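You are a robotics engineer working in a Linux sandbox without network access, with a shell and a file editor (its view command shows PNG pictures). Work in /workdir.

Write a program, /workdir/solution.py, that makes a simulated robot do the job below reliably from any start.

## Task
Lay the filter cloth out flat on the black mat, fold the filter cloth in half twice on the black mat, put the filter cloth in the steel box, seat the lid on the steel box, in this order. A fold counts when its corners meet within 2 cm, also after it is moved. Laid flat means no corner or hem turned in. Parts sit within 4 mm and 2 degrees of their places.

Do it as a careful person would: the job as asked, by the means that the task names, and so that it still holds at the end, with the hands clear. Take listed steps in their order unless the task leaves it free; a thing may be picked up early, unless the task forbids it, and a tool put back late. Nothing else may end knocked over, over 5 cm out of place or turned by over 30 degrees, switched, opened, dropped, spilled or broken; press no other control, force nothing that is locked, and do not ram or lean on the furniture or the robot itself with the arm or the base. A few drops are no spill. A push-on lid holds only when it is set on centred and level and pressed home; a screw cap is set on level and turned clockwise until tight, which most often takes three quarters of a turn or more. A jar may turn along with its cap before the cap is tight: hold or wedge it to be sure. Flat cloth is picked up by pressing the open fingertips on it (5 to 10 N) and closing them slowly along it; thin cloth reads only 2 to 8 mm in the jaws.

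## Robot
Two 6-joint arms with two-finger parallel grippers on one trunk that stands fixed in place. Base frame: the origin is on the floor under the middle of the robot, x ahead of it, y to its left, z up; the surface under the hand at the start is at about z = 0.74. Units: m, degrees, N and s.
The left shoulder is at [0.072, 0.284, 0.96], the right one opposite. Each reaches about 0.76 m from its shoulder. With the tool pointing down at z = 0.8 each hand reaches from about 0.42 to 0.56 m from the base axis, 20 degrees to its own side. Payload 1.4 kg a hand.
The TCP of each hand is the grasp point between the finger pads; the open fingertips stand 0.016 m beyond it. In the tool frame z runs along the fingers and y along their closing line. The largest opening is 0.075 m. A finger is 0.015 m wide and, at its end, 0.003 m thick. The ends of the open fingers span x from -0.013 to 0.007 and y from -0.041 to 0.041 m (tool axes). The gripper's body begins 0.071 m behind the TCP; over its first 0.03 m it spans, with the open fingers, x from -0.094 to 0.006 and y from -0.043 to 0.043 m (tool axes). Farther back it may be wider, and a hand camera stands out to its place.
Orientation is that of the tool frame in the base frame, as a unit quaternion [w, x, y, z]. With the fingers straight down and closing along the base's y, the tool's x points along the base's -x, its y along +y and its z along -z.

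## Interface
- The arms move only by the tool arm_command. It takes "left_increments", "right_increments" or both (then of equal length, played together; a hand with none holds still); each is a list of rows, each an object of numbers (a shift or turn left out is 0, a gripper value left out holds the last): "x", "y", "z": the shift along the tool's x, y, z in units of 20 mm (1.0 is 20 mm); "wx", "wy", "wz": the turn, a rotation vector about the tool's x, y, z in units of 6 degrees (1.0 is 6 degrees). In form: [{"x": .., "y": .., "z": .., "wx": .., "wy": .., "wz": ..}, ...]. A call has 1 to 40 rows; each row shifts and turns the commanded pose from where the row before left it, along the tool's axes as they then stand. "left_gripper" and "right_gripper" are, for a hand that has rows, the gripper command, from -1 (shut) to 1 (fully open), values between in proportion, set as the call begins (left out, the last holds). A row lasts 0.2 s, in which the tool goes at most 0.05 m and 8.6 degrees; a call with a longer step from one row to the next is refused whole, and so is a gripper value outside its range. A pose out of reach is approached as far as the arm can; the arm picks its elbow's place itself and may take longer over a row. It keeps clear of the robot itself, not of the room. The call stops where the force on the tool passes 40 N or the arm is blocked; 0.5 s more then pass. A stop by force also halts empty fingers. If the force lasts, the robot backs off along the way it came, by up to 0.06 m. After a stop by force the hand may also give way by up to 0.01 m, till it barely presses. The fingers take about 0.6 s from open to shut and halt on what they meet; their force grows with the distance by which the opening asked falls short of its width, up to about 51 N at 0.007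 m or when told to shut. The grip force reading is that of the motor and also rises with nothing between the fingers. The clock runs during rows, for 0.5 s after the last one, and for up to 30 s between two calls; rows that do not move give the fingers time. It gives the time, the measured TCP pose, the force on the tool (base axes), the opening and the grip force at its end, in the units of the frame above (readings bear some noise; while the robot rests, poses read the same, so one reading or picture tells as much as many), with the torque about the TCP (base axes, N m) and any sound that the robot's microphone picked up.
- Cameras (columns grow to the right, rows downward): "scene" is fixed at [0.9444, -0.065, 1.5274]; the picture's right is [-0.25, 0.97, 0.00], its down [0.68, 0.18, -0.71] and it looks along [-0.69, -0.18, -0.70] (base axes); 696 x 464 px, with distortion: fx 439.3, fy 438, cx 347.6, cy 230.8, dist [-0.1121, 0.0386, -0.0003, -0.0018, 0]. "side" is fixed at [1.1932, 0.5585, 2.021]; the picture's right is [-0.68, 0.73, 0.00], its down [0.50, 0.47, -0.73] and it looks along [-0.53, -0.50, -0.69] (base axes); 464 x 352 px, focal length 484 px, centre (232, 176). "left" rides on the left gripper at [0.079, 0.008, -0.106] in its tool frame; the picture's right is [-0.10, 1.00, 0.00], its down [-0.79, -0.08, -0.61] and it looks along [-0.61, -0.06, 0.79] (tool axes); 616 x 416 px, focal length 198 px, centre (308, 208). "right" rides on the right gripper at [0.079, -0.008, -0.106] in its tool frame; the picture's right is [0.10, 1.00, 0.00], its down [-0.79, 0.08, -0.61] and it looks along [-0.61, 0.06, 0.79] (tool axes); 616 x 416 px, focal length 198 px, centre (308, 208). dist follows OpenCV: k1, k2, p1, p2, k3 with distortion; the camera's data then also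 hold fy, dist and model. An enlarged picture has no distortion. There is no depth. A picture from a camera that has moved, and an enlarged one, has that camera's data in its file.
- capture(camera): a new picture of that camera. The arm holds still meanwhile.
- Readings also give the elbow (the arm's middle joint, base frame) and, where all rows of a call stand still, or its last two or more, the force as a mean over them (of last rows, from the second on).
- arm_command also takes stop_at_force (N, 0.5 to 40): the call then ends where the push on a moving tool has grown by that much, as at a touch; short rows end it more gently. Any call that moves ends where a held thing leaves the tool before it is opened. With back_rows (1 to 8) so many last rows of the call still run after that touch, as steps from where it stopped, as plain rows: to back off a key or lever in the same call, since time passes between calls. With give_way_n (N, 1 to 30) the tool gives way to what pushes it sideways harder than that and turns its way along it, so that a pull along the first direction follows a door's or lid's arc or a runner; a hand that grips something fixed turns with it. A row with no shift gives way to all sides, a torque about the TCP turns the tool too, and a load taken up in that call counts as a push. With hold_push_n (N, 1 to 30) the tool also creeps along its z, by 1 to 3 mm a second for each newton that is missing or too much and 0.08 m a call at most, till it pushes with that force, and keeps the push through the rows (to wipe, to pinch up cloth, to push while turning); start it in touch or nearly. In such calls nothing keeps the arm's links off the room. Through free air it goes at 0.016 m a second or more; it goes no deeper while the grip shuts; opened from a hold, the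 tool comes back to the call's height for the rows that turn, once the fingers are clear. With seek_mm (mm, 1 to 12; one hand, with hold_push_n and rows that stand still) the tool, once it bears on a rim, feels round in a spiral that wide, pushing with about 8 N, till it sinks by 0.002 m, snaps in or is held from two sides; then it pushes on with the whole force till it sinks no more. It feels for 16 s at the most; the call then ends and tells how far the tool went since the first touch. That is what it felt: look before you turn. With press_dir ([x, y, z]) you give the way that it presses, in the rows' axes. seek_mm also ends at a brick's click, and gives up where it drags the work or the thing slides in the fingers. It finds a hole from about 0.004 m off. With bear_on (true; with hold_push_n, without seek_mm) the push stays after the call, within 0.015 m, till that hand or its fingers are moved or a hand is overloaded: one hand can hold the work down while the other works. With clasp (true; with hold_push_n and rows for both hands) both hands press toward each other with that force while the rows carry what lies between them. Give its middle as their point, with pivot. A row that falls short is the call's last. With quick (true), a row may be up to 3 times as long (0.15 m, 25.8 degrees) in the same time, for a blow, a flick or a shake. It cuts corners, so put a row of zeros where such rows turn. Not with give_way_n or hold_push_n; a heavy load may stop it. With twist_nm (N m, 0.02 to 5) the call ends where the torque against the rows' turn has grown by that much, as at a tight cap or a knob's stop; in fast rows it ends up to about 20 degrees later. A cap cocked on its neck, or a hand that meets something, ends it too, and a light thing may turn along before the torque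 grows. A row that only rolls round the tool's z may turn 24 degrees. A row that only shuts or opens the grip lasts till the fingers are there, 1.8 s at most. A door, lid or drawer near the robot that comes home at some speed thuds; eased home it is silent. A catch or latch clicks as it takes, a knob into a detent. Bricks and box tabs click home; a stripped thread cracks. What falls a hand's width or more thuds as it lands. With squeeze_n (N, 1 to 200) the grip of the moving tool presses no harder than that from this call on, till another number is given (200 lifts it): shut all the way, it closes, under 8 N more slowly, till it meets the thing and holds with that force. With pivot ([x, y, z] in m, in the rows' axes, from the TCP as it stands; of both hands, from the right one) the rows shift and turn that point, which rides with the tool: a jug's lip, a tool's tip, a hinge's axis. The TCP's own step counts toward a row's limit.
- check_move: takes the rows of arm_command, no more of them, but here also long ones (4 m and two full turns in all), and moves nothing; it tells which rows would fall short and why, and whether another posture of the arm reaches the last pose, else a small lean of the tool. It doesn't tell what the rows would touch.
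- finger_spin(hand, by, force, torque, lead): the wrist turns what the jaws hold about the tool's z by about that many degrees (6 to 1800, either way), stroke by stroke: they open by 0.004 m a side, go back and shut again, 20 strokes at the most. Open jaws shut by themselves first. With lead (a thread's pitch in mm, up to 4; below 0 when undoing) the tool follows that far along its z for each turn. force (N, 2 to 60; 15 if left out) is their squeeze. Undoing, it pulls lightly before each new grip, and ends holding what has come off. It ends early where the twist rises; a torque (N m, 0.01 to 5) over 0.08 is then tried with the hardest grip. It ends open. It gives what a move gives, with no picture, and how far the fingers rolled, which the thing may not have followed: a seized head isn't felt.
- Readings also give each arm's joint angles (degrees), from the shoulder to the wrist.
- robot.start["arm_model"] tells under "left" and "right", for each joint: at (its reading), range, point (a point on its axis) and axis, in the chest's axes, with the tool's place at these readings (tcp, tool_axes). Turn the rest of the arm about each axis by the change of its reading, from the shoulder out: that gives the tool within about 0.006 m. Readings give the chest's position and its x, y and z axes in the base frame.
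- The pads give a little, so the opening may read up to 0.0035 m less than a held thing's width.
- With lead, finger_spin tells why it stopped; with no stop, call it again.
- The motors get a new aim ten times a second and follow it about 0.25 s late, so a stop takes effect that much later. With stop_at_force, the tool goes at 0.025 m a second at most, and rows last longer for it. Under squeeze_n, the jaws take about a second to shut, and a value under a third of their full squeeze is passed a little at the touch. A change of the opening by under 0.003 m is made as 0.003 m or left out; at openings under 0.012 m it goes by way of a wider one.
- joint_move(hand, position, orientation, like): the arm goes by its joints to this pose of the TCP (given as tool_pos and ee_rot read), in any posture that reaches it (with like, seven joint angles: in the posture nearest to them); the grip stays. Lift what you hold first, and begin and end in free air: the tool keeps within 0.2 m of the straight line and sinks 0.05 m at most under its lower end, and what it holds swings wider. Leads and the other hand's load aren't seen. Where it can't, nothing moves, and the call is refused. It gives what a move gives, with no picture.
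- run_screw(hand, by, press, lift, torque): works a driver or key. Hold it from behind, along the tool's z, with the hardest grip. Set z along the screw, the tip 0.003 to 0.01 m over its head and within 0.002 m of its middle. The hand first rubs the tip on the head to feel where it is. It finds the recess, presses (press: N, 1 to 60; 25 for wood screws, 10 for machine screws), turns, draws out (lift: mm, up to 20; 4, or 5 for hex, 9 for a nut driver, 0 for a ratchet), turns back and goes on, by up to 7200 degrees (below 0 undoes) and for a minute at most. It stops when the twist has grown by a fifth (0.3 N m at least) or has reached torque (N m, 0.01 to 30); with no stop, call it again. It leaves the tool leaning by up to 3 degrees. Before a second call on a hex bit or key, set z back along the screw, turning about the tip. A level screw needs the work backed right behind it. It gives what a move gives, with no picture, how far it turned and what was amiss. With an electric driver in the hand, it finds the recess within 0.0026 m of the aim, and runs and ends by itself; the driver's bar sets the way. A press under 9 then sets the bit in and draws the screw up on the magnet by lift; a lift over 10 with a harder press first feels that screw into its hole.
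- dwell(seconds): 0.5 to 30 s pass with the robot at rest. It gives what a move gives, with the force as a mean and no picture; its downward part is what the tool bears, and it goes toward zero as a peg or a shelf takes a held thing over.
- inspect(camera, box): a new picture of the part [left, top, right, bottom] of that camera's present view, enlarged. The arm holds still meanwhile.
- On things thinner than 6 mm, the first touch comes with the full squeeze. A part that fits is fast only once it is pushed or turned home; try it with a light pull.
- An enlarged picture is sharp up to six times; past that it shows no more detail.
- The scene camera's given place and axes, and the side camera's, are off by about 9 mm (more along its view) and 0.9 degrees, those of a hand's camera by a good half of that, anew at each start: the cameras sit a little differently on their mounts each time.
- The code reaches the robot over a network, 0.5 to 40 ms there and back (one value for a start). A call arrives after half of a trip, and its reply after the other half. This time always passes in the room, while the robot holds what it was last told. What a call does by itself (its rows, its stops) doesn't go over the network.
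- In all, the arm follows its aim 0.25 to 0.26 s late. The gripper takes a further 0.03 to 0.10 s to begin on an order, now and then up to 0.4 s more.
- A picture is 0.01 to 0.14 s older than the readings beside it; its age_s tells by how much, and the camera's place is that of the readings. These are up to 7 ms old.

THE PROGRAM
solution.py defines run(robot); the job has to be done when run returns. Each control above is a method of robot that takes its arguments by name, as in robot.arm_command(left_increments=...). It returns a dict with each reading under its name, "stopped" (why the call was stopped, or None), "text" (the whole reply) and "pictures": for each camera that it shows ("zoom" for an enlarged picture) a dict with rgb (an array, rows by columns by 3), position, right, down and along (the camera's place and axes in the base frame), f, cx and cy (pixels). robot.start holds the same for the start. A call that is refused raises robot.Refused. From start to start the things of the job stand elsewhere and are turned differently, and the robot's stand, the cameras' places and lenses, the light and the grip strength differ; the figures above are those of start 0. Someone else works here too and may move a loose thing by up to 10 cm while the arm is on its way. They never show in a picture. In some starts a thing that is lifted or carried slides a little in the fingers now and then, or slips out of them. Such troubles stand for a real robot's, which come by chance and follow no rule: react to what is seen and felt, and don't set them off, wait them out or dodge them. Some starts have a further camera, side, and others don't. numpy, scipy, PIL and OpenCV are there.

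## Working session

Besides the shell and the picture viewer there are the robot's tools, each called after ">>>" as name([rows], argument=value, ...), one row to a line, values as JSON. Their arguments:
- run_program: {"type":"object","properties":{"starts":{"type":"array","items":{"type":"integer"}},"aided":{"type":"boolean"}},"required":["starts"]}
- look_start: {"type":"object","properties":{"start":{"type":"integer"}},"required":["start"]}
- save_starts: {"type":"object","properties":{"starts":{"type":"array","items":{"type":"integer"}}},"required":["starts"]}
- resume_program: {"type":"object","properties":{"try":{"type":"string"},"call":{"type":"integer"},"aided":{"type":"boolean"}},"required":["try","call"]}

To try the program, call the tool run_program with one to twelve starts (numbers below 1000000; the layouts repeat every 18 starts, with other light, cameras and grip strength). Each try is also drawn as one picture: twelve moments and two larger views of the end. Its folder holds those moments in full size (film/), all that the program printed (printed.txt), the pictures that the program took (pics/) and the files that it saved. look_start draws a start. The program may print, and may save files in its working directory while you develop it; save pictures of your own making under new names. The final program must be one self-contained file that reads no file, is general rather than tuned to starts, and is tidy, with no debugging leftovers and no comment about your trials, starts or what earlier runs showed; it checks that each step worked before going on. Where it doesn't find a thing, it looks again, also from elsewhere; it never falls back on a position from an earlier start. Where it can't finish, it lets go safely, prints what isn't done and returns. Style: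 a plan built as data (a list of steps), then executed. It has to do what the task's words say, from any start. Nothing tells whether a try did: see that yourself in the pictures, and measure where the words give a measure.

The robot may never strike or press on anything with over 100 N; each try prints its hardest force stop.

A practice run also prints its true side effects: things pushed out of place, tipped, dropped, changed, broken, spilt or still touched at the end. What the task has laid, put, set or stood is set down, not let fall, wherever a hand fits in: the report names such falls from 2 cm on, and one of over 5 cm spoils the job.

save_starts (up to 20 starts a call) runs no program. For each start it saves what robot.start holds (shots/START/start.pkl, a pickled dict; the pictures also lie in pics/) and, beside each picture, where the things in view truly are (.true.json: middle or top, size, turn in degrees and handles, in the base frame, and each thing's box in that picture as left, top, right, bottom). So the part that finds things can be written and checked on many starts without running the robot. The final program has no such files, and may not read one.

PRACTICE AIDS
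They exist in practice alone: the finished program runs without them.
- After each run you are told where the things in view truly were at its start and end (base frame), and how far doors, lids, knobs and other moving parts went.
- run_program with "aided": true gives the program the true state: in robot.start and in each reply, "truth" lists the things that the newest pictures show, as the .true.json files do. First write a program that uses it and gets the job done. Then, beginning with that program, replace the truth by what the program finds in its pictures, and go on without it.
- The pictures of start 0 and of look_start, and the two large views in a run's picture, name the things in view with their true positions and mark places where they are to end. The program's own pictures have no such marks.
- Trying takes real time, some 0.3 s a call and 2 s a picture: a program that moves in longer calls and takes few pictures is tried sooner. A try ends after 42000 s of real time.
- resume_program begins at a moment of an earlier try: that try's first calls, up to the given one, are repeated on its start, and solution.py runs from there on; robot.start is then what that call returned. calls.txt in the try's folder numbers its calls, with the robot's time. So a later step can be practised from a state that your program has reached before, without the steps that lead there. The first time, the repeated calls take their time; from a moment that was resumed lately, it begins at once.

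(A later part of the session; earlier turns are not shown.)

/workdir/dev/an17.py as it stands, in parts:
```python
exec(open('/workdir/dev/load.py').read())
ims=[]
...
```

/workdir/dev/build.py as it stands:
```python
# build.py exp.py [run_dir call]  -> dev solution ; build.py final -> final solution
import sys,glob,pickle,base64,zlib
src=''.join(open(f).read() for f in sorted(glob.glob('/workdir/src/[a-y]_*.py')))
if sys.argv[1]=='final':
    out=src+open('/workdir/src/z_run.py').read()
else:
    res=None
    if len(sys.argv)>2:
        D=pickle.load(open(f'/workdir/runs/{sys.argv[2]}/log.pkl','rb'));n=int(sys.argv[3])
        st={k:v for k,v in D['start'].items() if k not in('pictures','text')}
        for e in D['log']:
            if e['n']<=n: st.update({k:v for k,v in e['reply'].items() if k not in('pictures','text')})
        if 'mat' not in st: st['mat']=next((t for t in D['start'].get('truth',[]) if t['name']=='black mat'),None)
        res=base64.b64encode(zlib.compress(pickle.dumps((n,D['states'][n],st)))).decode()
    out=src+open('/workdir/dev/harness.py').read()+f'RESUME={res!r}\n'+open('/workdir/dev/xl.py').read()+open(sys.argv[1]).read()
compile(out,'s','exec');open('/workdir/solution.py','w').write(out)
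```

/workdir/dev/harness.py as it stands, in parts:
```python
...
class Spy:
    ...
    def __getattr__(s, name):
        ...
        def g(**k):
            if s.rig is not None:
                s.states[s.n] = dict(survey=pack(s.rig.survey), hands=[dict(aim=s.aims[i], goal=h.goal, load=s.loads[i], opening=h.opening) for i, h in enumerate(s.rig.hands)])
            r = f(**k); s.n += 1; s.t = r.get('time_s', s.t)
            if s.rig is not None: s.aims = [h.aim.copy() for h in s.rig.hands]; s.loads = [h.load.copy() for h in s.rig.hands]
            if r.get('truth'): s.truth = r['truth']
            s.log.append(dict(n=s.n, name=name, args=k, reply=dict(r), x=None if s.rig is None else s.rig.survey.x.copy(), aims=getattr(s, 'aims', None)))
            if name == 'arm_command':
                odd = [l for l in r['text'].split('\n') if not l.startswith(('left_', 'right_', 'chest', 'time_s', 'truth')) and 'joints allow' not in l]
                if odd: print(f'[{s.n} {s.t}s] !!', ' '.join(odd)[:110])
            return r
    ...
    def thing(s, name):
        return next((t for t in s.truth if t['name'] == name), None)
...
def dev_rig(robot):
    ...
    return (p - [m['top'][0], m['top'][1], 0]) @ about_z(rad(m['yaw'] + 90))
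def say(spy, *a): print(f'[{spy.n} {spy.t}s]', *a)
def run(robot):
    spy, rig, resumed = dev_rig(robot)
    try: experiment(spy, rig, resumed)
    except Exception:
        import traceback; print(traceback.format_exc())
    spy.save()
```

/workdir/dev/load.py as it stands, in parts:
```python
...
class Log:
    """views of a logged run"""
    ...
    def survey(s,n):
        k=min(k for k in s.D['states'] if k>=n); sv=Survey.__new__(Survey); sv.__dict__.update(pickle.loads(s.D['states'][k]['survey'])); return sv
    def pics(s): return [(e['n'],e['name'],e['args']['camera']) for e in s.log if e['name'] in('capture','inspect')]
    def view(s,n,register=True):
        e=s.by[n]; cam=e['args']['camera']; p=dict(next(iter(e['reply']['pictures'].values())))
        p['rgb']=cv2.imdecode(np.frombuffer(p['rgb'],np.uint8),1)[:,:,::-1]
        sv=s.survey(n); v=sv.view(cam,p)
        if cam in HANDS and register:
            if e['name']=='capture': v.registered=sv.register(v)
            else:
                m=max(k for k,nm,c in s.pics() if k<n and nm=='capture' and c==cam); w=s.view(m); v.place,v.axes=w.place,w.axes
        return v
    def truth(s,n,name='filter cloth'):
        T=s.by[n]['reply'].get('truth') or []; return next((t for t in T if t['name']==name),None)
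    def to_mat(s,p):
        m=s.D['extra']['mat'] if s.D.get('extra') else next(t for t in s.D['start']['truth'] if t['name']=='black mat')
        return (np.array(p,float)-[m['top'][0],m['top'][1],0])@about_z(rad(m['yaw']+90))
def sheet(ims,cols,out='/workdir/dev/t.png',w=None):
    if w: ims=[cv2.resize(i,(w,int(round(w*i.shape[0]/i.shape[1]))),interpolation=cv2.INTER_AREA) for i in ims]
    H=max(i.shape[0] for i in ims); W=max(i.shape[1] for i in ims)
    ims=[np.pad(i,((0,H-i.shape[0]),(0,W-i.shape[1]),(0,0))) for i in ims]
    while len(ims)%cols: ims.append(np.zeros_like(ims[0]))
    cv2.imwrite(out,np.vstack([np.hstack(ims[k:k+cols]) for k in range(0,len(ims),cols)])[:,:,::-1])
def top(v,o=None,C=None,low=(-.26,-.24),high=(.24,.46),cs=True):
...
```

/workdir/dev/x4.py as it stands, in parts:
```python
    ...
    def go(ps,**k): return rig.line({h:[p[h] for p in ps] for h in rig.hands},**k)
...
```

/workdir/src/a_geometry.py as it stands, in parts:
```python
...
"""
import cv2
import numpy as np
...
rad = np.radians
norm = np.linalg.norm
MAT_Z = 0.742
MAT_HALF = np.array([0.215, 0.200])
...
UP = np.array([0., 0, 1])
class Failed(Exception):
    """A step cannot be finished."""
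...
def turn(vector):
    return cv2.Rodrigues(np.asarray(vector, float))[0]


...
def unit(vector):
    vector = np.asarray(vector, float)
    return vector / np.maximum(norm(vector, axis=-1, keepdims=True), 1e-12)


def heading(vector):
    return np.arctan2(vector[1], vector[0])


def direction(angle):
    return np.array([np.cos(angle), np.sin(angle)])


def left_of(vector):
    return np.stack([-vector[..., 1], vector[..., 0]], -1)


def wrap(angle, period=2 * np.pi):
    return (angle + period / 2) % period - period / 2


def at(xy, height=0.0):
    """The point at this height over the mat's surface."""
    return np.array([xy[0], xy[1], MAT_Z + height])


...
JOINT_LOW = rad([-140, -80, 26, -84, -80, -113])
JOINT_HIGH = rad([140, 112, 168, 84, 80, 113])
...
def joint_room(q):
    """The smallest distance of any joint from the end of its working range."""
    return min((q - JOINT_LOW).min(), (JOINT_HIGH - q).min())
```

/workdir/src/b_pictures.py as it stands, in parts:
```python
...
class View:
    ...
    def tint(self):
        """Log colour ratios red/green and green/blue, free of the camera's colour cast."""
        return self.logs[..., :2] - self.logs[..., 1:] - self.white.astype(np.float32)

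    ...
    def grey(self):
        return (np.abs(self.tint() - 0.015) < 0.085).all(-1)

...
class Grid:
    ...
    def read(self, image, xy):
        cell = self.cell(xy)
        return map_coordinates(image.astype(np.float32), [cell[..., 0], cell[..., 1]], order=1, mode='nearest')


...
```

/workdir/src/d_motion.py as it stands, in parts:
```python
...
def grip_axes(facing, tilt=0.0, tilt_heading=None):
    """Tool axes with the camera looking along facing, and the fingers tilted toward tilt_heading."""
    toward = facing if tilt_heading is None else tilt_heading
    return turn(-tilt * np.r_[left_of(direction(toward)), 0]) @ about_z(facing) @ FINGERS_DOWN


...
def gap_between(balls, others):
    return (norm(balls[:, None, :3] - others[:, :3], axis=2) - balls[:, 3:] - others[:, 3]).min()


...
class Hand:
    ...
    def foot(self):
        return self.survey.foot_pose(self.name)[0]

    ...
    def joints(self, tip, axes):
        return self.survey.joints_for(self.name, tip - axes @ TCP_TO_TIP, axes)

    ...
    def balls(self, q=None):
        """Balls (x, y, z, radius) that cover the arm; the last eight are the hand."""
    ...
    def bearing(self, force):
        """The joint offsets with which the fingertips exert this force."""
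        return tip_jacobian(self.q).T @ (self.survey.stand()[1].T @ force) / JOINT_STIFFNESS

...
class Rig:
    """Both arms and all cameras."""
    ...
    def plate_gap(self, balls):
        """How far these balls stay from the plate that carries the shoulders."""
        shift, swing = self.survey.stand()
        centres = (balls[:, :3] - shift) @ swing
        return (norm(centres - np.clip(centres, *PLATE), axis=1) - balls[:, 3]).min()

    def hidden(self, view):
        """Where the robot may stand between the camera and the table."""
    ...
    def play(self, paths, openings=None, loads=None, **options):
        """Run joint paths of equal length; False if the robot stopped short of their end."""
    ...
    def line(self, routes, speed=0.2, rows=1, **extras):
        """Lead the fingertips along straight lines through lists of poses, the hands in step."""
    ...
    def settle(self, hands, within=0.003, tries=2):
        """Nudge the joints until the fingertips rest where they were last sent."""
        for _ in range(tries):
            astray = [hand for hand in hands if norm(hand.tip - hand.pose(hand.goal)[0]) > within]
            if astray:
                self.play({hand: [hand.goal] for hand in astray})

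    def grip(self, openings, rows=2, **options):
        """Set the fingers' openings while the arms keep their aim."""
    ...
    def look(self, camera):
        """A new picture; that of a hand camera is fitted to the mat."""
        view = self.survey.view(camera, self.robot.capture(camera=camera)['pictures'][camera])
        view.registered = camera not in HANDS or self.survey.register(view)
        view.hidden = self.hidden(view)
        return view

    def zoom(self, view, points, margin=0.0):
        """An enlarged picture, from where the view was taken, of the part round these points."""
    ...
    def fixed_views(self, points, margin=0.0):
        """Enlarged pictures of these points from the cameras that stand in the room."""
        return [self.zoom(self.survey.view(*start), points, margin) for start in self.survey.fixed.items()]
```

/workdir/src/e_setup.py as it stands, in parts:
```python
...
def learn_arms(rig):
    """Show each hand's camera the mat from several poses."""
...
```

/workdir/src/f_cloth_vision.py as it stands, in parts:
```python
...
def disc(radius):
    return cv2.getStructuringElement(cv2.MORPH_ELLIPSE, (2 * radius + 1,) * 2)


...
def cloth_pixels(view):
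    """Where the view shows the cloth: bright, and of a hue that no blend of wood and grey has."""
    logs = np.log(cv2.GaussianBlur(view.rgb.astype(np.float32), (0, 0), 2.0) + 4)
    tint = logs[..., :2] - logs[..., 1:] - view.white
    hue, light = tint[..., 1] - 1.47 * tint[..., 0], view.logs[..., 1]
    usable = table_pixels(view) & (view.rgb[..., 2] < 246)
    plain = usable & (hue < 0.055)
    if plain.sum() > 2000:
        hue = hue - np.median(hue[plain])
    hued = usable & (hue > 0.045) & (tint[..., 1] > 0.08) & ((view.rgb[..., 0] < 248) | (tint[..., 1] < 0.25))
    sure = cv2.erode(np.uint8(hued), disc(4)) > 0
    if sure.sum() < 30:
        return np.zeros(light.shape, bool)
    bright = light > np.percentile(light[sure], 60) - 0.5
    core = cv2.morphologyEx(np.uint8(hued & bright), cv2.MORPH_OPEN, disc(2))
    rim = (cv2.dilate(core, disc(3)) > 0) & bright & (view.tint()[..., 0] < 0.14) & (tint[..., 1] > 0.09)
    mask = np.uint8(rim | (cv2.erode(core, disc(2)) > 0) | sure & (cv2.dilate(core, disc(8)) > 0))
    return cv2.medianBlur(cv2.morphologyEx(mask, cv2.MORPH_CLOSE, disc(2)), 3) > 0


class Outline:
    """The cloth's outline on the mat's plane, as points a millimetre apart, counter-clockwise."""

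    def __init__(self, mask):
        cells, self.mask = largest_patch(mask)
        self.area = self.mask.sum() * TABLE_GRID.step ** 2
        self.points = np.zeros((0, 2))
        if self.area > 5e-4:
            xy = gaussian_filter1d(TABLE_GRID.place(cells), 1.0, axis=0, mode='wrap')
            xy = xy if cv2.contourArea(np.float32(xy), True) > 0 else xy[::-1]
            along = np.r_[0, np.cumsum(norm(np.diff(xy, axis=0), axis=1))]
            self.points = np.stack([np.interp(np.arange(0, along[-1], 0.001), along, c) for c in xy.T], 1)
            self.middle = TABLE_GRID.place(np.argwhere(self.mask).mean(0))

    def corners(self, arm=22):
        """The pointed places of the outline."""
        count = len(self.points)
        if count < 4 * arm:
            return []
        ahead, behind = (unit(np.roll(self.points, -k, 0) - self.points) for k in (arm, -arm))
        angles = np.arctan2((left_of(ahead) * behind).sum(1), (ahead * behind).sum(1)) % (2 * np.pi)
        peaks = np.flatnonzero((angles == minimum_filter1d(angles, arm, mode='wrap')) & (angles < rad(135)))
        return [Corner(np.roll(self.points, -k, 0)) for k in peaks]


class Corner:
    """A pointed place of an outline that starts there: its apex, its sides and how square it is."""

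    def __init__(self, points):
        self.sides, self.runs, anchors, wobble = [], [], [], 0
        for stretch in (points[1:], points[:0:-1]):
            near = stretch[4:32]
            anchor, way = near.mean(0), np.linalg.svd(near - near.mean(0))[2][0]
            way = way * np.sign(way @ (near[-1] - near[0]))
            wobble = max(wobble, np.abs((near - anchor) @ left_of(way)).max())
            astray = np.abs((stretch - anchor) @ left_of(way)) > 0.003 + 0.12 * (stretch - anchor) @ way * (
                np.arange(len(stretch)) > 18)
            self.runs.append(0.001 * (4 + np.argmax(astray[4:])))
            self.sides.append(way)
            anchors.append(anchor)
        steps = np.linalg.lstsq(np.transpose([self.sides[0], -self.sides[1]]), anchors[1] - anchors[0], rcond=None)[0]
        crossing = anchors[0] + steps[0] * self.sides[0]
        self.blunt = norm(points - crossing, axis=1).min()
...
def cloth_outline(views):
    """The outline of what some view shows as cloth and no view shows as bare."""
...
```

View /workdir/dev/t.png

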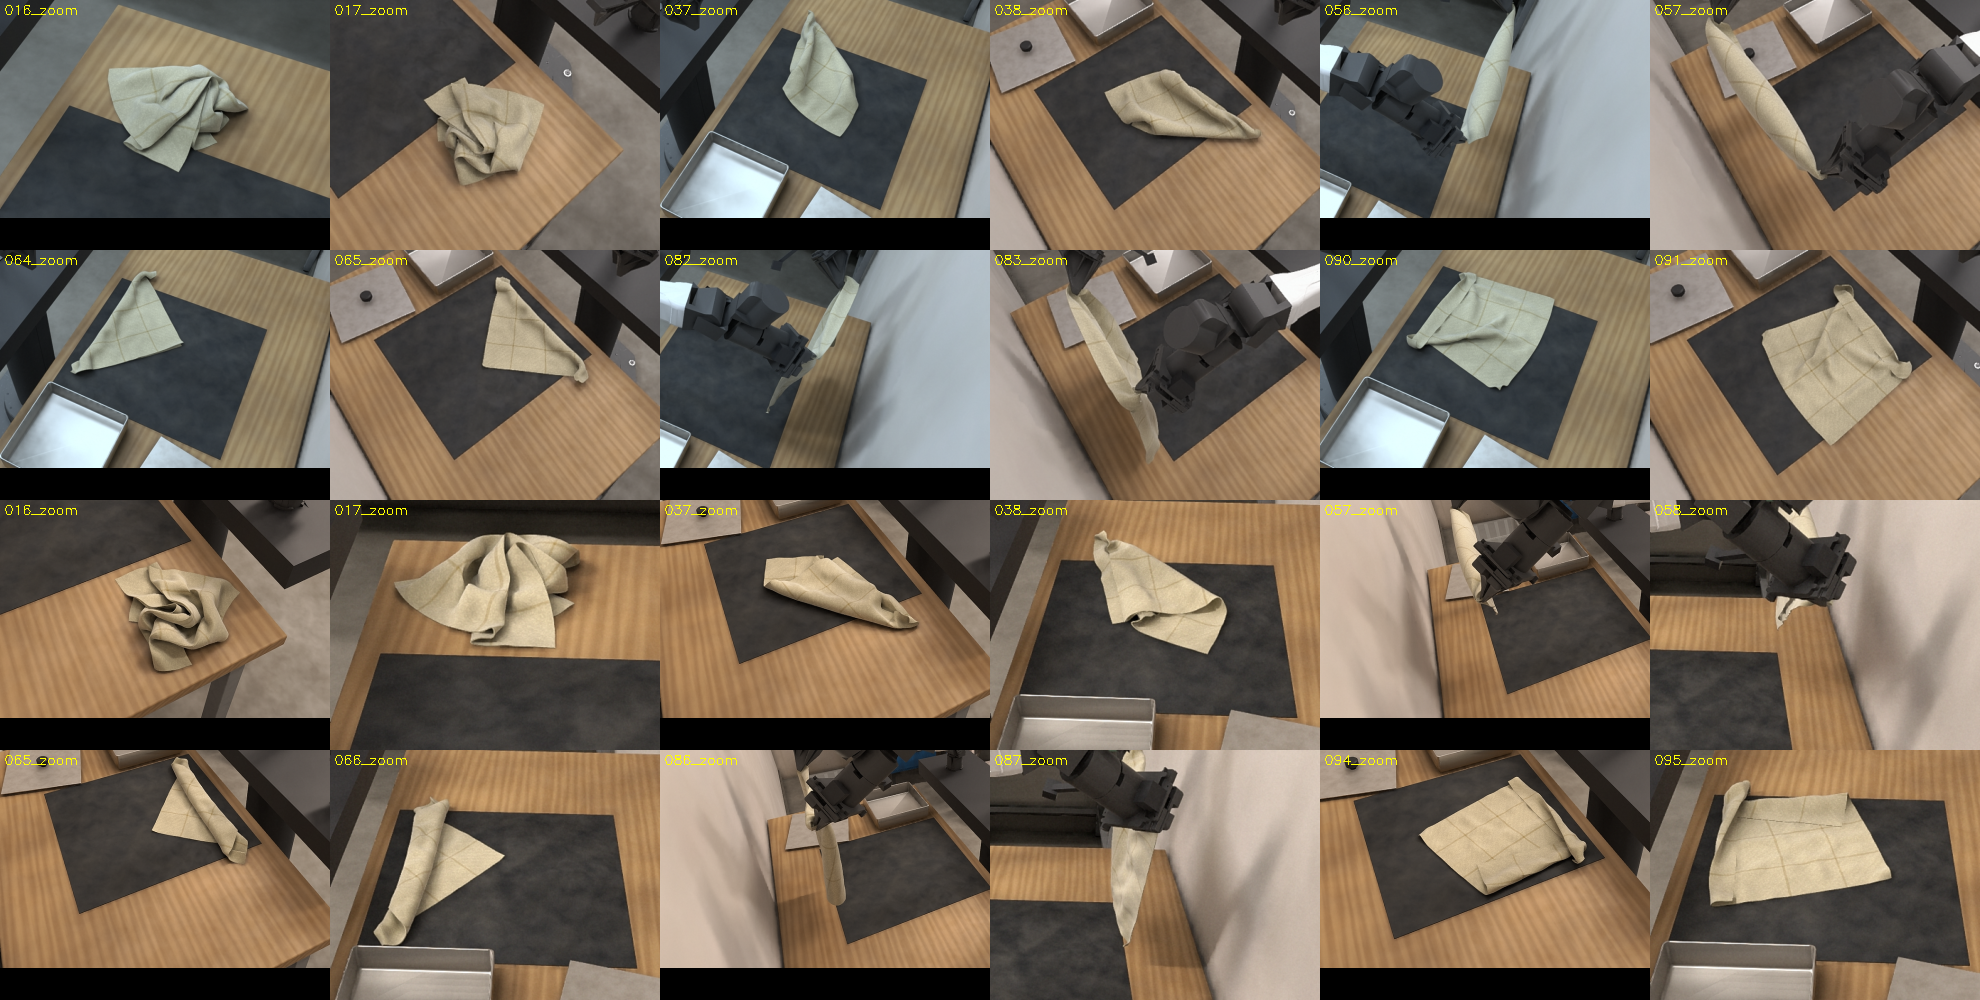

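```bash
cd /workdir; python3 - <<'E'
s=open('dev/load.py').read()
s=s.replace("sv.__dict__.update(pickle.loads(s.D['states'][k]['survey'])); return sv","sv.__dict__.update(pickle.loads(s.D['states'][k]['survey'])); sv.fixed={k:{**v,'rgb':np.zeros(v['rgb'],np.uint8)} for k,v in getattr(sv,'fixed',{}).items()}; return sv")
s=s.replace("        return v\n    def truth","        v.hidden=s.rig(n,sv).hidden(v)\n        return v\n    def rig(s,n,sv=None):\n        st=dict(s.D['start'])\n        for e in s.log:\n            if e['n']<=n: st.update({k:v for k,v in e['reply'].items() if k.startswith(('left_','right_'))})\n        r=type('R',(),dict(start=st)); return Rig(r,sv or s.survey(n))\n    def looks(s):\n        'groups of pictures taken without a move between'\n        out=[];cur=[]\n        for e in s.log:\n            if e['name'] in('capture','inspect'): cur.append(e['n'])\n            elif cur: out.append(cur);cur=[]\n        return out+([cur] if cur else [])\n    def corners(s,ns):\n        T=next((t for t in map(s.truth,ns) if t),None); return None if T is None else s.to_mat(T['own_corners'])\n    def truth")
open('dev/load.py','w').write(s)
E
cat > dev/an18.py <<'E'
exec(open('/workdir/dev/load.py').read())
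ims=[]
for run in sys.argv[1:]:
    G=Log(run)
    for ns in G.looks():
        if len(ns)<4: continue
        vs=[G.view(n) for n in ns[:4]]; o=cloth_outline(vs)
        for v in vs:
            v.rgb=v.rgb.copy(); v.rgb[v.hidden]=v.rgb[v.hidden]//2+np.uint8([60,0,0])
            ims.append(top(v,o,G.corners(ns),low=(-.26,-.24),high=(.2,.44)))
sheet(ims[:16],4,w=490)
E
python3 dev/an18.py 007_start7
```

```text
(no output)
```

View /workdir/dev/t.png

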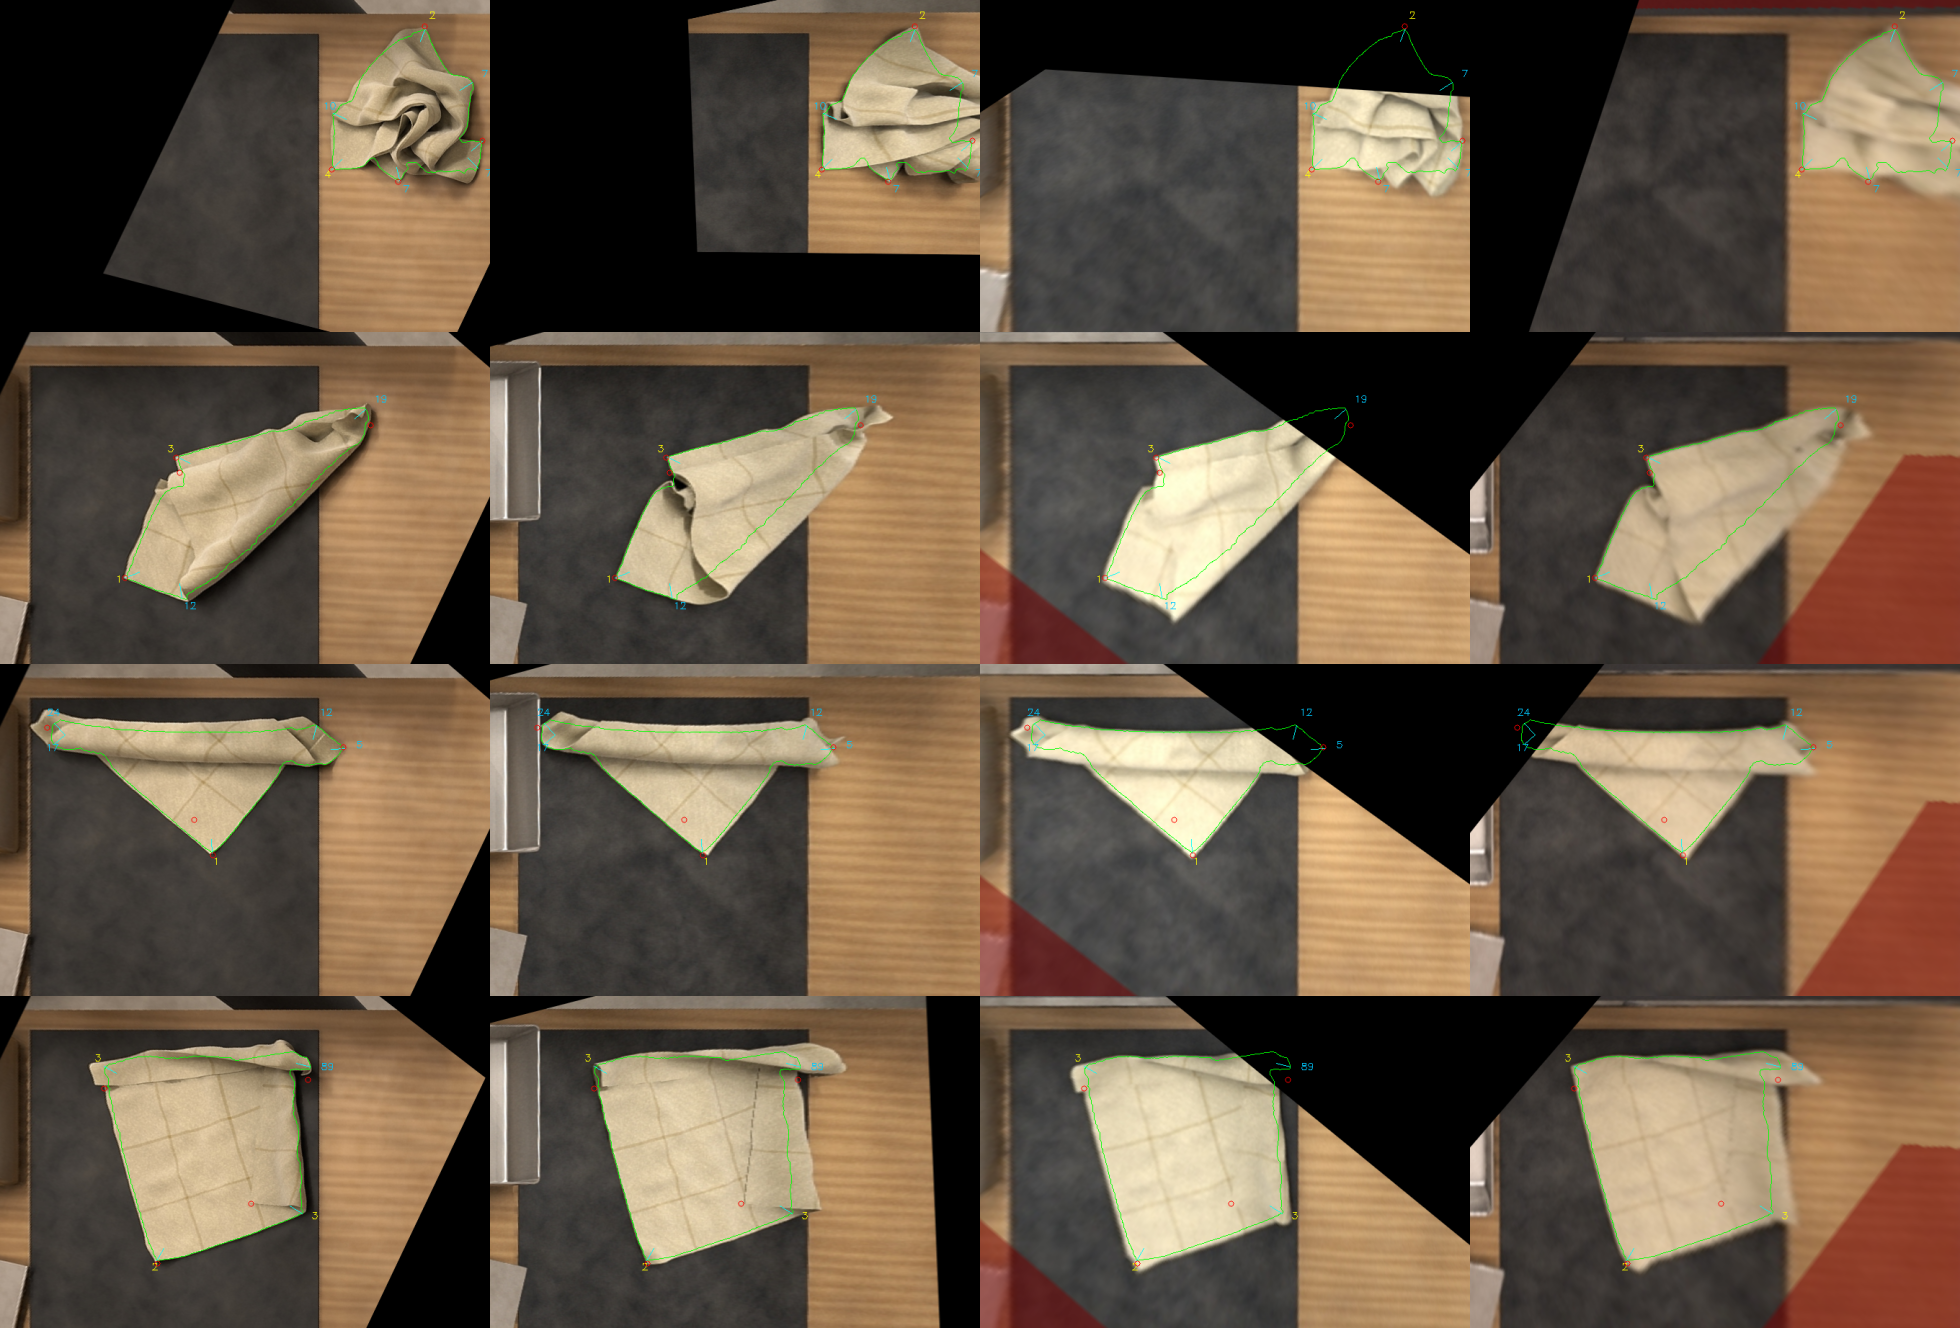

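```bash
cd /workdir; python3 - <<'E'
s=open('src/f_cloth_vision.py').read()
a=s.index("    bright = light > np.percentile"); b=s.index("class Outline:")
s=s[:a]+'''    level = np.percentile(light[sure], 60)
    dark = plain & (light < level - 0.5) & view.grey() & ~view.hidden
    floor = np.median(light[dark]) + 0.2 if dark.sum() > 2000 else level - 0.7
    core = cv2.morphologyEx(np.uint8(hued & (light > floor)), cv2.MORPH_OPEN, disc(2))
    rim = ((cv2.dilate(core, disc(3)) > 0) & (light > np.maximum(cv2.dilate(light, disc(3)) - 0.42, floor))
           & (view.tint()[..., 0] < 0.14) & (tint[..., 1] > 0.09))
    mask = np.uint8(rim | (cv2.erode(core, disc(3)) > 0))
    return cv2.medianBlur(cv2.morphologyEx(mask, cv2.MORPH_CLOSE, disc(2)), 3) > 0


'''+s[b:]
s=s.replace('''        return [Corner(np.roll(self.points, -k, 0)) for k in peaks]
''','''        return [Corner(np.roll(self.points, -k, 0)) for k in peaks]

    def nearest(self, xy):
        return int(norm(self.points - xy, axis=1).argmin())

    def bulge(self, start, end):
        """How far the outline strays from the straight line between two of its places, the shorter way round."""
        first, last = sorted((self.nearest(start), self.nearest(end)))
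        arc = min(self.points[first:last + 1], np.vstack([self.points[last:], self.points[:first + 1]]), key=len)
        return np.abs((arc - start) @ left_of(unit(end - start))).max()

    def quad(self, ahead):
        """The corners near-left, far-left, far-right and near-right of a four-cornered outline, else None."""
        corners = self.corners()
        if len(corners) < 4:
            return None
        ways = [a * ahead + b * left_of(ahead) for a, b in ((-1, 1), (1, 1), (1, -1), (-1, -1))]
        quad = [max(corners, key=lambda corner: corner.xy @ way) for way in ways]
        return quad if len(set(quad)) == 4 else None
''')
open('src/f_cloth_vision.py','w').write(s)
s=open('dev/build.py').read()
s=s.replace("    out=src+open('/workdir/src/z_run.py').read()","    out=''.join(l for l in (src+open('/workdir/src/z_run.py').read()).splitlines(True) if not l.lstrip().startswith(('note(','stage(')))")
open('dev/build.py','w').write(s)
s=open('dev/harness.py').read()
s=s.replace("if odd: print(f'[{s.n} {s.t}s] !!', ' '.join(odd)[:110])","if odd: note('!!', ' '.join(odd)[:130])")
s=s.replace("def say(spy, *a): print(f'[{spy.n} {spy.t}s]', *a)","""SPY = []
def note(*a):
    with open('notes.txt', 'a') as f: print(f'[{SPY[0].n} {SPY[0].t:.0f}s]' if SPY else '', *[(x * 1e3).round().astype(int).tolist() if isinstance(x, np.ndarray) else f'{x:.3f}' if isinstance(x, float) else x for x in a], file=f)
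def say(spy, *a): note(*a)
def stage(tag):
    spy = SPY[0]; T = next((t for e in spy.log[::-1][:8] for t in e['reply'].get('truth') or [] if t['name'] == 'filter cloth'), None)
    note('==', tag, *([] if T is None else ['open', T['lies_open'], 'top', T['top_z'], to_mat(spy, T['own_corners']) - [0, 0, MAT_Z]]))""")
s=s.replace("    spy, rig, resumed = dev_rig(robot)\n","    spy, rig, resumed = dev_rig(robot); SPY[:] = [spy]\n")
s=s.replace("print(traceback.format_exc())","print(traceback.format_exc()[-300:]); note(traceback.format_exc())")
open('dev/harness.py','w').write(s)
E
cat > src/g_cloth_hands.py <<'E'


# ---------------------------------------------------------------- handling the cloth

CLOTH_SIDE = 0.305
LAYER = 0.001
SCOOP_OPENING = 0.04
SCOOP_MARGIN = 0.006
SCOOP_DEPTH = 0.022
HOVER = 0.09
HOLDING = 0.0011


def carry_axes(hand, tip, facing, least=0.0):
    """Axes as upright as the arm can hold them at this place, facing as nearly as the wrist allows."""
    way = hand.outward(tip)
    best = (-np.inf,)
    for tilt in np.arange(least, rad(95), rad(3)):
        roll = np.clip(facing - way, JOINT_LOW[5], JOINT_HIGH[5])
        for _ in range(3):
            axes = grip_axes(way + roll, tilt, way)
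            q = hand.joints(tip, axes)
            roll -= q[5] - np.clip(q[5], JOINT_LOW[5] + rad(4), JOINT_HIGH[5] - rad(4))
        if joint_room(q) > rad(3):
            return axes
        best = max(best, (joint_room(q), axes), key=lambda option: option[0])
    return best[1]


def carry_pose(hand, xy, height, facing, least=0.0):
    return at(xy, height), carry_axes(hand, at(xy, height), facing, least)


def facing_of(hand):
    """The facing that the hand would have if it were stood upright."""
    return hand.outward(hand.balls()[12]) + hand.q[5]


def watch_pose(hand, xy):
    """A pose high by the shoulder from which the hand's camera sees this place clear of the fingers."""
    way, far = hand.outward(xy), norm(xy - hand.foot[:2])
    tilt = np.clip(np.arctan2(far - 0.13, 0.45) - rad(8), rad(12), rad(45))
    return carry_pose(hand, hand.foot[:2] + 0.24 * direction(way), 0.33, way, tilt)


def look_round(rig, xy, margin):
    """Enlarged pictures of this place from all cameras, with both hands out of the way."""
    rig.swing({hand: watch_pose(hand, xy) for hand in rig.hands})
    return (rig.fixed_views([at(xy)], margin)
            + [rig.zoom(rig.look(hand.name), [at(xy)], margin) for hand in rig.hands])


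class Scoop:
    """A grasp in which one finger sweeps over the mat and turns the cloth's edge up against the other."""

    def __init__(self, hand, xy, inward, facing, layers, pointed):
        self.hand, self.xy, self.inward, self.layers, self.pointed = hand, xy, inward, layers, pointed
        self.facing = hand.outward(xy) + wrap(facing - hand.outward(xy))
        self.middle = xy + inward * (SCOOP_OPENING / 2 - SCOOP_MARGIN)
        lean = turn(-np.r_[left_of(inward), 0] * layers * LAYER / SCOOP_OPENING)
        for self.tilt in rad(np.arange(0, 43, 2)):
            self.axes = lean @ grip_axes(facing, self.tilt)
            self.q = hand.joints(at(self.middle), self.axes)
            self.possible = joint_room(self.q) > rad(3)
            if self.possible:
                break
        self.balls, self.cost = hand.balls(self.q), (self.tilt / rad(30)) ** 2

    def pose(self, height):
        return at(self.middle, height + 0.005 * np.sin(self.tilt) + self.layers * LAYER / 2), self.axes

    def hover(self):
        tip = at(self.middle, HOVER)
        for tilt in self.tilt + rad(np.arange(0, 20, 2)):
            if joint_room(self.hand.joints(tip, grip_axes(self.facing, tilt))) > rad(1):
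                break
        return tip, grip_axes(self.facing, tilt)

    def aimed(self, outline):
        """This scoop, put right by an outline seen from close by; None if its place is not in that."""
        if not len(outline.points):
            return None
        places = [outline.points[outline.nearest(self.xy)]]
        if self.pointed:
            places = [c.xy for c in outline.corners() if c.inward @ self.inward > 0.3] + places
        xy = next((xy for xy in sorted(places[:-1], key=lambda xy: norm(xy - self.xy)) + places[-1:]
                   if norm(xy - self.xy) < 0.02), None)
        return None if xy is None else Scoop(self.hand, xy, self.inward, self.facing, self.layers, self.pointed)


def scoop_options(rig, hand, xy, inward, layers=1, pointed=True):
    """The scoops of this corner or edge that the hand can make, the easiest first."""
    options = []
    for swing in rad([0, 15, -15, 30, -30] if pointed else [0, 12, -12]):
        for side in (1, -1):
            way = heading(inward) + swing
            scoop = Scoop(hand, xy, direction(way), way + side * np.pi / 2, layers, pointed)
            if scoop.possible and rig.plate_gap(scoop.balls[-10:]) > 0.015:
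                scoop.cost += (swing / rad(25)) ** 2
                options.append(scoop)
    return sorted(options, key=lambda scoop: scoop.cost)


def take(rig, scoops, force=7.0):
    """Look closely, press the open fingers down and shut them slowly; True once all the hands hold cloth."""
    for _ in range(3):
        hands = [scoop.hand for scoop in scoops]
        rig.line({s.hand: [s.hover()] for s in scoops}, speed=0.25, openings=dict.fromkeys(hands, SCOOP_OPENING))
        scoops = [s.aimed(cloth_outline([rig.look(s.hand.name)])) for s in scoops]
        if None in scoops:
            return False
        rig.line({s.hand: [s.pose(0.015)] for s in scoops}, rows=3)
        rig.line({s.hand: [s.pose(-0.003)] for s in scoops}, speed=0.04)
        rig.play({hand: [hand.goal] for hand in hands}, loads={hand: hand.bearing(-force * UP) for hand in hands})
        note(*[f'press {s.hand.name} {(s.xy * 1e3).round()} in {np.degrees(heading(s.inward)):.0f} face {np.degrees(s.facing):.0f} tilt {np.degrees(s.tilt):.0f} z{(s.hand.tip[2] - MAT_Z) * 1e3:.1f} along {(s.hand.tip[:2] - s.middle) @ s.inward * 1e3:.0f} lean {np.degrees(s.hand.pose()[1][2, 1] * np.sign(s.axes[:2, 1] @ s.inward)):.1f} F{s.hand.force[2]:.0f} |' for s in scoops])
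        rig.grip(dict.fromkeys(hands, 0.0), rows=5, squeeze_n=30)
        rig.line({s.hand: [s.pose(0.012)] for s in scoops}, speed=0.1)
        note('  widths', np.array([hand.width * 10 for hand in hands]))
        scoops = [scoop for scoop in scoops if scoop.hand.width < HOLDING]
        if not scoops:
            return True
    return False


def let_go(rig, outwards):
    """Open the fingers and draw them away from the cloth, each hand along its own way."""
    rig.grip(dict.fromkeys(outwards, 0.03), rows=2)
    routes = {}
    for hand, way in outwards.items():
        tip, axes = hand.pose()
        routes[hand] = [(tip + np.r_[0.015 * way, 0.02], axes),
                        carry_pose(hand, tip[:2] + 0.02 * way, max(HOVER, tip[2] - MAT_Z), facing_of(hand))]
    rig.line(routes, speed=0.12)


def put_down(rig):
    """Lower whatever the hands still hold to just over the mat, and let it go."""
    hands = [hand for hand in rig.hands if hand.opening == 0]
    holding = [hand for hand in hands if hand.width > HOLDING]
    if holding:
        rig.line({hand: [carry_pose(hand, np.clip(hand.tip[:2], -0.15, 0.15), 0.04, facing_of(hand))]
                  for hand in holding}, speed=0.15)
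    if hands:
        let_go(rig, {hand: -direction(hand.outward(hand.tip)) for hand in hands})
E
cat > src/h_cloth_steps.py <<'E'


# ---------------------------------------------------------------- spreading and folding

class Site:
    """Where the cloth is to lie: its middle, and the way that leads from its near hem to its far one."""

    def __init__(self, middle, ahead):
        self.middle, self.ahead, self.left = np.array(middle), direction(ahead), left_of(direction(ahead))

    def xy(self, ahead, left=0.0):
        return self.middle + ahead * self.ahead + left * self.left


def choose_site(rig):
    near = max(-0.2, rig.left.foot[0] / 2 + rig.right.foot[0] / 2 + 0.22)
    return Site((near + CLOTH_SIDE / 2, 0.035), 0.0)


def side_of(hand):
    return 1 if hand.name == 'left' else -1


def facings_along(scoop, toward, site):
    """The facings that keep the hem to the other hand untwisted while the cloth hangs, and when it lies ahead."""
    side = side_of(scoop.hand)
    angle = wrap(heading(scoop.inward) - heading(toward))
    hanging = scoop.facing + wrap(heading(-side * site.left) - heading(toward)) + np.sign(angle) * np.pi / 2 - angle
    return hanging, hanging - side * np.pi / 4


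def twist_cost(scoop, toward, site):
    """How far the wrist would fall short of those facings."""
    places = (site.xy(0.2, side_of(scoop.hand) * 0.14), site.xy(-0.15, side_of(scoop.hand) * 0.14))
    rolls = [facing - scoop.hand.outward(xy) for facing, xy in zip(facings_along(scoop, toward, site), places)]
    return sum((max(abs(roll) - rad(112), 0) / rad(60)) ** 2 for roll in rolls)


def best_pair(rig, site, corners, limit=np.inf):
    """The cheapest scoops of two corners, by the left hand and the right, that keep the arms apart."""
    choices = []
    for hand, corner, other in zip(rig.hands, corners, corners[::-1]):
        options = scoop_options(rig, hand, corner.xy, corner.inward)
        choices.append([(s.cost + min(twist_cost(s, other.xy - corner.xy, site), 2.5), s) for s in options])
    pairs = sorted(((a + b, s, t) for a, s in choices[0] for b, t in choices[1]), key=lambda pair: pair[0])
    return next(((cost, [s, t]) for cost, s, t in pairs if cost < limit and gap_between(s.balls, t.balls) > 0.015),
                (np.inf, None))


def choose_hem(rig, site, outline, handled):
    """Scoops for the two pointed places of the outline that most likely span a whole hem."""
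    def corner_cost(corner):
        return min(corner.doubt, 12) / 4 + 1.5 * (corner.doubt > 2 and any(norm(corner.xy - xy) < 0.06 for xy in handled))

    pairs = [(corner_cost(a) + corner_cost(b) + abs(norm(a.xy - b.xy) - CLOTH_SIDE) / 0.04
              + min(outline.bulge(a.xy, b.xy) / 0.03, 2), a, b)
             for a, b in permutations(outline.corners(), 2)
             if norm(a.xy - b.xy) > 0.13 and unit(a.xy - b.xy) @ site.left > -0.35]
    best = (np.inf, None)
    for cost, *corners in sorted(pairs, key=lambda pair: pair[0]):
        extra, scoops = best_pair(rig, site, corners, 2 * (best[0] - cost)) if cost < best[0] else (0, None)
        if scoops:
            best = (cost + extra / 2, scoops)
    note('hem cost', float(best[0]))
    return best[1]


def trail_out(rig, site, outline):
    """Hang the cloth by one corner and trail it over the mat, which brings its other corners out."""
    hand = rig.left
    options = [(corner.doubt / 3 + scoop.cost, scoop) for corner in outline.corners()
               for scoop in scoop_options(rig, hand, corner.xy, corner.inward)[:1]]
    if not options or not take(rig, [min(options, key=lambda option: option[0])[1]]):
        return []
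    facing, start, end = hand.outward(site.middle), site.xy(0.14, -0.17), site.xy(-0.13, 0.2)
    rise = [carry_pose(hand, (hand.tip[:2] + start) / 2, 0.28, facing_of(hand)), carry_pose(hand, start, 0.46, facing)]
    fall = [carry_pose(hand, start + share * (end - start), height, facing)
            for share, height in ((0.14, 0.39), (0.8, 0.09), (1, 0.012))]
    if rig.line({hand: rise}, speed=0.25) and rig.line({hand: fall}, speed=0.18):
        let_go(rig, {hand: unit(end - start)})
    return [end]


def hang_and_lay(rig, site, scoops):
    """Lift the cloth by two places, draw it taut, and lay it out by drawing it toward the robot."""
    left, right = rig.hands
    facings = {s.hand: (facing_of(s.hand),) + facings_along(s, t.xy - s.xy, site) for s, t in (scoops, scoops[::-1])}
    middle, across = (left.tip + right.tip)[:2] / 2, (left.tip - right.tip)[:2]
    swing, span = wrap(heading(site.left) - heading(across)), norm(across)
    front = SCOOP_DEPTH * 0.7 - CLOTH_SIDE / 2
    top = site.xy(front + 0.36)

    def lead(stops, **options):
        return rig.line({hand: [carry_pose(hand, xy + side_of(hand) * width / 2 * way, height,
                                           np.interp(phase, (0, 1, 2), facings[hand]))
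                                for xy, way, width, height, phase in stops] for hand in rig.hands}, **options)

    if not lead([(middle + share ** 2 * (top - middle), direction(heading(across) + share * swing), 0.92 * span,
                  0.02 + 0.33 * share ** 0.7, share) for share in (0.25, 0.5, 0.75, 1)], speed=0.22):
        return []
    for _ in range(8):
        span = norm(left.tip - right.tip)
        if not lead([(top, site.left, span + 0.03, 0.35, 1)], speed=0.05):
            return []
        if norm(left.tip - right.tip) < span + 0.018:
            break
    span = norm(left.tip - right.tip)
    note('taut', float(span), 'facings', *[np.degrees(f).round() / 1e3 for f in facings.values()])
    rig.fixed_views([at(top, 0.35), at(top)], 0.15)
    if not lead([(site.xy(front + ahead), site.left, span - slack, height, phase) for ahead, height, slack, phase in (
            (0.31, 0.3, 0, 1), (0.2, 0.19, 0.003, 1.3), (0.11, 0.09, 0.006, 1.7), (0.05, 0.03, 0.008, 2),
            (0, 0.009, 0.008, 2))], speed=0.16):
        return []
    places = [hand.tip[:2] for hand in rig.hands]
    note('laid', left.tip, right.tip)
    rig.fixed_views([left.tip, right.tip], 0.05)
    let_go(rig, {hand: unit(side_of(hand) * site.left - site.ahead) for hand in rig.hands})
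    return places


def lies_flat(outline, site):
    """Whether the outline is the whole square, on the mat, with no corner or hem turned in."""
    quad = outline.quad(site.ahead)
    if quad is None:
        return False
    sides = [(a.xy, b.xy) for a, b in zip(quad, quad[1:] + quad[:1])]
    note('quad', np.array([c.xy for c in quad]), 'sides', np.array([norm(a - b) for a, b in sides]), 'bulge', np.array([outline.bulge(a, b) for a, b in sides]), 'blunt', np.array([c.blunt for c in quad]), 'angle', [round(np.degrees(c.angle)) for c in quad])
    return (outline.area > 0.93 * CLOTH_SIDE ** 2
            and all(c.blunt < 0.004 and abs(c.angle - np.pi / 2) < rad(20) and (np.abs(c.xy) < MAT_HALF + 0.005).all()
                    for c in quad)
            and all(norm(a - b) > CLOTH_SIDE - 0.018 and outline.bulge(a, b) < 0.012 for a, b in sides))


def see_cloth(rig, xy, margin):
    outline = cloth_outline(look_round(rig, np.array(xy), margin))
    stage(f'area {outline.area:.4f} {[((c.xy * 1e3).round().astype(int).tolist(), round(c.doubt)) for c in outline.corners()]}')
    return outline


def spread_cloth(rig, site, rounds=5):
    outline = see_cloth(rig, (-0.06, 0.2), 0.25)
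    handled = trail_out(rig, site, outline)
    for attempt in range(rounds + 1):
        put_down(rig)
        outline = see_cloth(rig, (0.0, 0.04), 0.24)
        if lies_flat(outline, site):
            return outline
        if attempt == rounds:
            break
        scoops = choose_hem(rig, site, outline, handled)
        if scoops is None:
            handled = trail_out(rig, site, outline)
        elif take(rig, scoops):
            handled = hang_and_lay(rig, site, scoops)
    raise Failed('the cloth does not lie flat')


FOLD_ARC = ((0.12, 0.16), (0.35, 0.36), (0.5, 0.41), (0.65, 0.36), (0.85, 0.17), (0.96, 0.04), (1, 0))


def fold_over(rig, ends, lowest):
    """Carry what the hands hold over in an arc, each to its end: a place, a facing and the way off the cloth."""
    routes = {}
    for hand, (end, facing, _) in ends.items():
        start, first = hand.tip[:2], facing_of(hand)
        routes[hand] = [carry_pose(hand, start + share * (end - start), lowest + rise * norm(end - start),
                                   first + min(share / 0.85, 1) * (facing - first)) for share, rise in FOLD_ARC]
    if not rig.line(routes, speed=0.12):
        return False
    rig.settle(list(ends))
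    note('folded', *[hand.tip for hand in ends], 'for', *[end[0] for end in ends.values()], [round(np.degrees(facing_of(h))) for h in ends])
    rig.fixed_views([hand.tip for hand in ends], 0.08)
    let_go(rig, {hand: end[2] for hand, end in ends.items()})
    return True


def fold_far_to_near(rig, site, outline):
    near_left, far_left, far_right, near_right = outline.quad(site.ahead)
    scoops = best_pair(rig, site, (far_left, far_right))[1]
    if scoops is None or not take(rig, scoops):
        raise Failed('the far corners cannot be taken')
    ends = {s.hand: (goal.xy + SCOOP_DEPTH * goal.inward, facings_along(s, t.xy - s.xy, site)[1], -goal.inward)
            for s, t, goal in zip(scoops, scoops[::-1], (near_left, near_right))}
    fold_over(rig, ends, 0.011)
    put_down(rig)
    return see_cloth(rig, site.xy(-0.07), 0.18)


def fold_left_to_right(rig, site, outline):
    near_left, far_left, far_right, near_right = (corner.xy for corner in outline.quad(site.ahead))
    start, goal = (near_left + far_left) / 2, (near_right + far_right) / 2
    inward = left_of(unit(near_left - far_left))
    outward = left_of(unit(near_right - far_right))
    scoop = scoop_options(rig, rig.left, start, inward, 2, False)[0]
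    if not take(rig, [scoop]):
        raise Failed('the side cannot be taken')
    facing = scoop.facing + wrap(heading(outward) - heading(inward))
    fold_over(rig, {scoop.hand: (goal - SCOOP_DEPTH * outward, facing, outward)}, 0.013)
    put_down(rig)
    return see_cloth(rig, site.xy(-0.07, -0.07), 0.13)


def box_cloth(rig, site, outline, box):
    hand = rig.right
    near_left, far_left, far_right, near_right = (corner.xy for corner in outline.quad(site.ahead))
    inward = -left_of(unit(near_right - far_right))
    scoop = scoop_options(rig, hand, (near_right + far_right) / 2, inward, 4, False)[0]
    if not take(rig, [scoop]):
        raise Failed('the folded cloth cannot be taken')
    way = np.array([0.0, -1.0])
    facing = scoop.facing + wrap(heading(-way) - heading(scoop.inward))
    end = box + way * (CLOTH_SIDE / 4 - SCOOP_DEPTH)
    start = hand.tip[:2]
    rig.line({hand: [carry_pose(hand, start + 0.05 * inward, 0.09, scoop.facing),
                     carry_pose(hand, start + 0.06 * inward, 0.23, facing),
                     carry_pose(hand, end - 0.13 * way, 0.23, facing)]}, speed=0.15)
    rig.fixed_views([hand.tip, at(box)], 0.1)
    rig.line({hand: [carry_pose(hand, end - back * way, height, facing)
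                     for back, height in ((0.125, 0.15), (0.07, 0.075), (0.025, 0.03), (0, 0.016))]}, speed=0.1)
    rig.fixed_views([at(box)], 0.12)
    let_go(rig, {hand: 0.3 * way})
    look_round(rig, box, 0.13)
    stage('boxed')
E
sed -i 's/^import cv2/from itertools import permutations\n\nimport cv2/' src/a_geometry.py
cat > dev/x5.py <<'E'
def experiment(spy,rig,resumed):
    box=to_mat(spy,spy.thing('steel box')['centre'])[:2]
    learn_arms(rig); site=choose_site(rig)
    o=spread_cloth(rig,site,4); o=fold_far_to_near(rig,site,o); o=fold_left_to_right(rig,site,o); box_cloth(rig,site,o,box)
E
python3 dev/build.py dev/x5.py
cat > dev/an19.py <<'E'
exec(open('/workdir/dev/load.py').read())
def note(*a): print(*a)
ims=[]
for run in sys.argv[1:]:
    G=Log(run)
    for ns in G.looks():
        if len(ns)<4: continue
        vs=[G.view(n) for n in ns[:4]]; o=cloth_outline(vs); rig=G.rig(ns[0]); site=choose_site(rig)
        im=top(vs[0],o,G.corners(ns),low=(-.26,-.24),high=(.2,.44)); t0=time.time()
        sc=choose_hem(rig,site,o,[]); print(time.time()-t0,lies_flat(o,site))
        for s in sc or []:
            p=((s.xy-[-.26,-.24])*1e3)[::-1].astype(int); cv2.circle(im,tuple(p),12,(255,0,255),2); cv2.putText(im,s.hand.name[0]+f'{np.degrees(s.facing):.0f}',tuple(p+12),0,.6,(255,0,255),2)
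        ims.append(im)
sheet(ims[:16],4,w=490)
E
python3 dev/an19.py 007_start7 007_start5
```

```text
hem cost 5.446590946788681
quad [[-0.219  0.348]
 [-0.022  0.42 ]
 [-0.026  0.22 ]
 [-0.113  0.22 ]] sides [0.21  0.2   0.087 0.167] bulge [0.053 0.025 0.004 0.014] blunt [0.005 0.001 0.003 0.003] angle [87, 101, 82, 105]
0.02622222900390625 False
hem cost 6.451304051921446
quad [[-0.154  0.272]
 [ 0.111  0.022]
 [ 0.08  -0.067]
 [-0.084  0.006]] sides [0.364 0.094 0.179 0.275] bulge [0.022 0.002 0.041 0.01 ] blunt [0.005 0.001 0.002 0.008] angle [70, 125, 88, 62]
0.017976045608520508 False
hem cost 4.398180327521643
0.021331310272216797 False
hem cost 2.5476544779995653
quad [[-0.161  0.19 ]
 [ 0.038  0.184]
 [ 0.106 -0.024]
 [-0.165 -0.097]] sides [0.199 0.219 0.28  0.287] bulge [0.029 0.006 0.006 0.024] blunt [0.017 0.002 0.001 0.002] angle [33, 108, 103, 99]
0.04353928565979004 False
hem cost 4.738553595652741
quad [[-0.194  0.301]
 [ 0.017  0.32 ]
 [-0.016  0.15 ]
 [-0.104  0.161]] sides [0.212 0.173 0.088 0.166] bulge [0.05  0.029 0.002 0.017] blunt [0.003 0.006 0.003 0.002] angle [97, 77, 81, 96]
0.024219989776611328 False
hem cost 6.772111084474241
0.022800922393798828 False
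hem cost 4.239601225505403
0.016119956970214844 False
hem cost 5.356897373338933
quad [[-0.152  0.197]
 [ 0.096  0.22 ]
 [ 0.063 -0.089]
 [-0.17  -0.075]] sides [0.249 0.311 0.233 0.272] bulge [0.006 0.025 0.03  0.02 ] blunt [0.007 0.004 0.002 0.012] angle [74, 94, 149, 55]
0.02402973175048828 False
```

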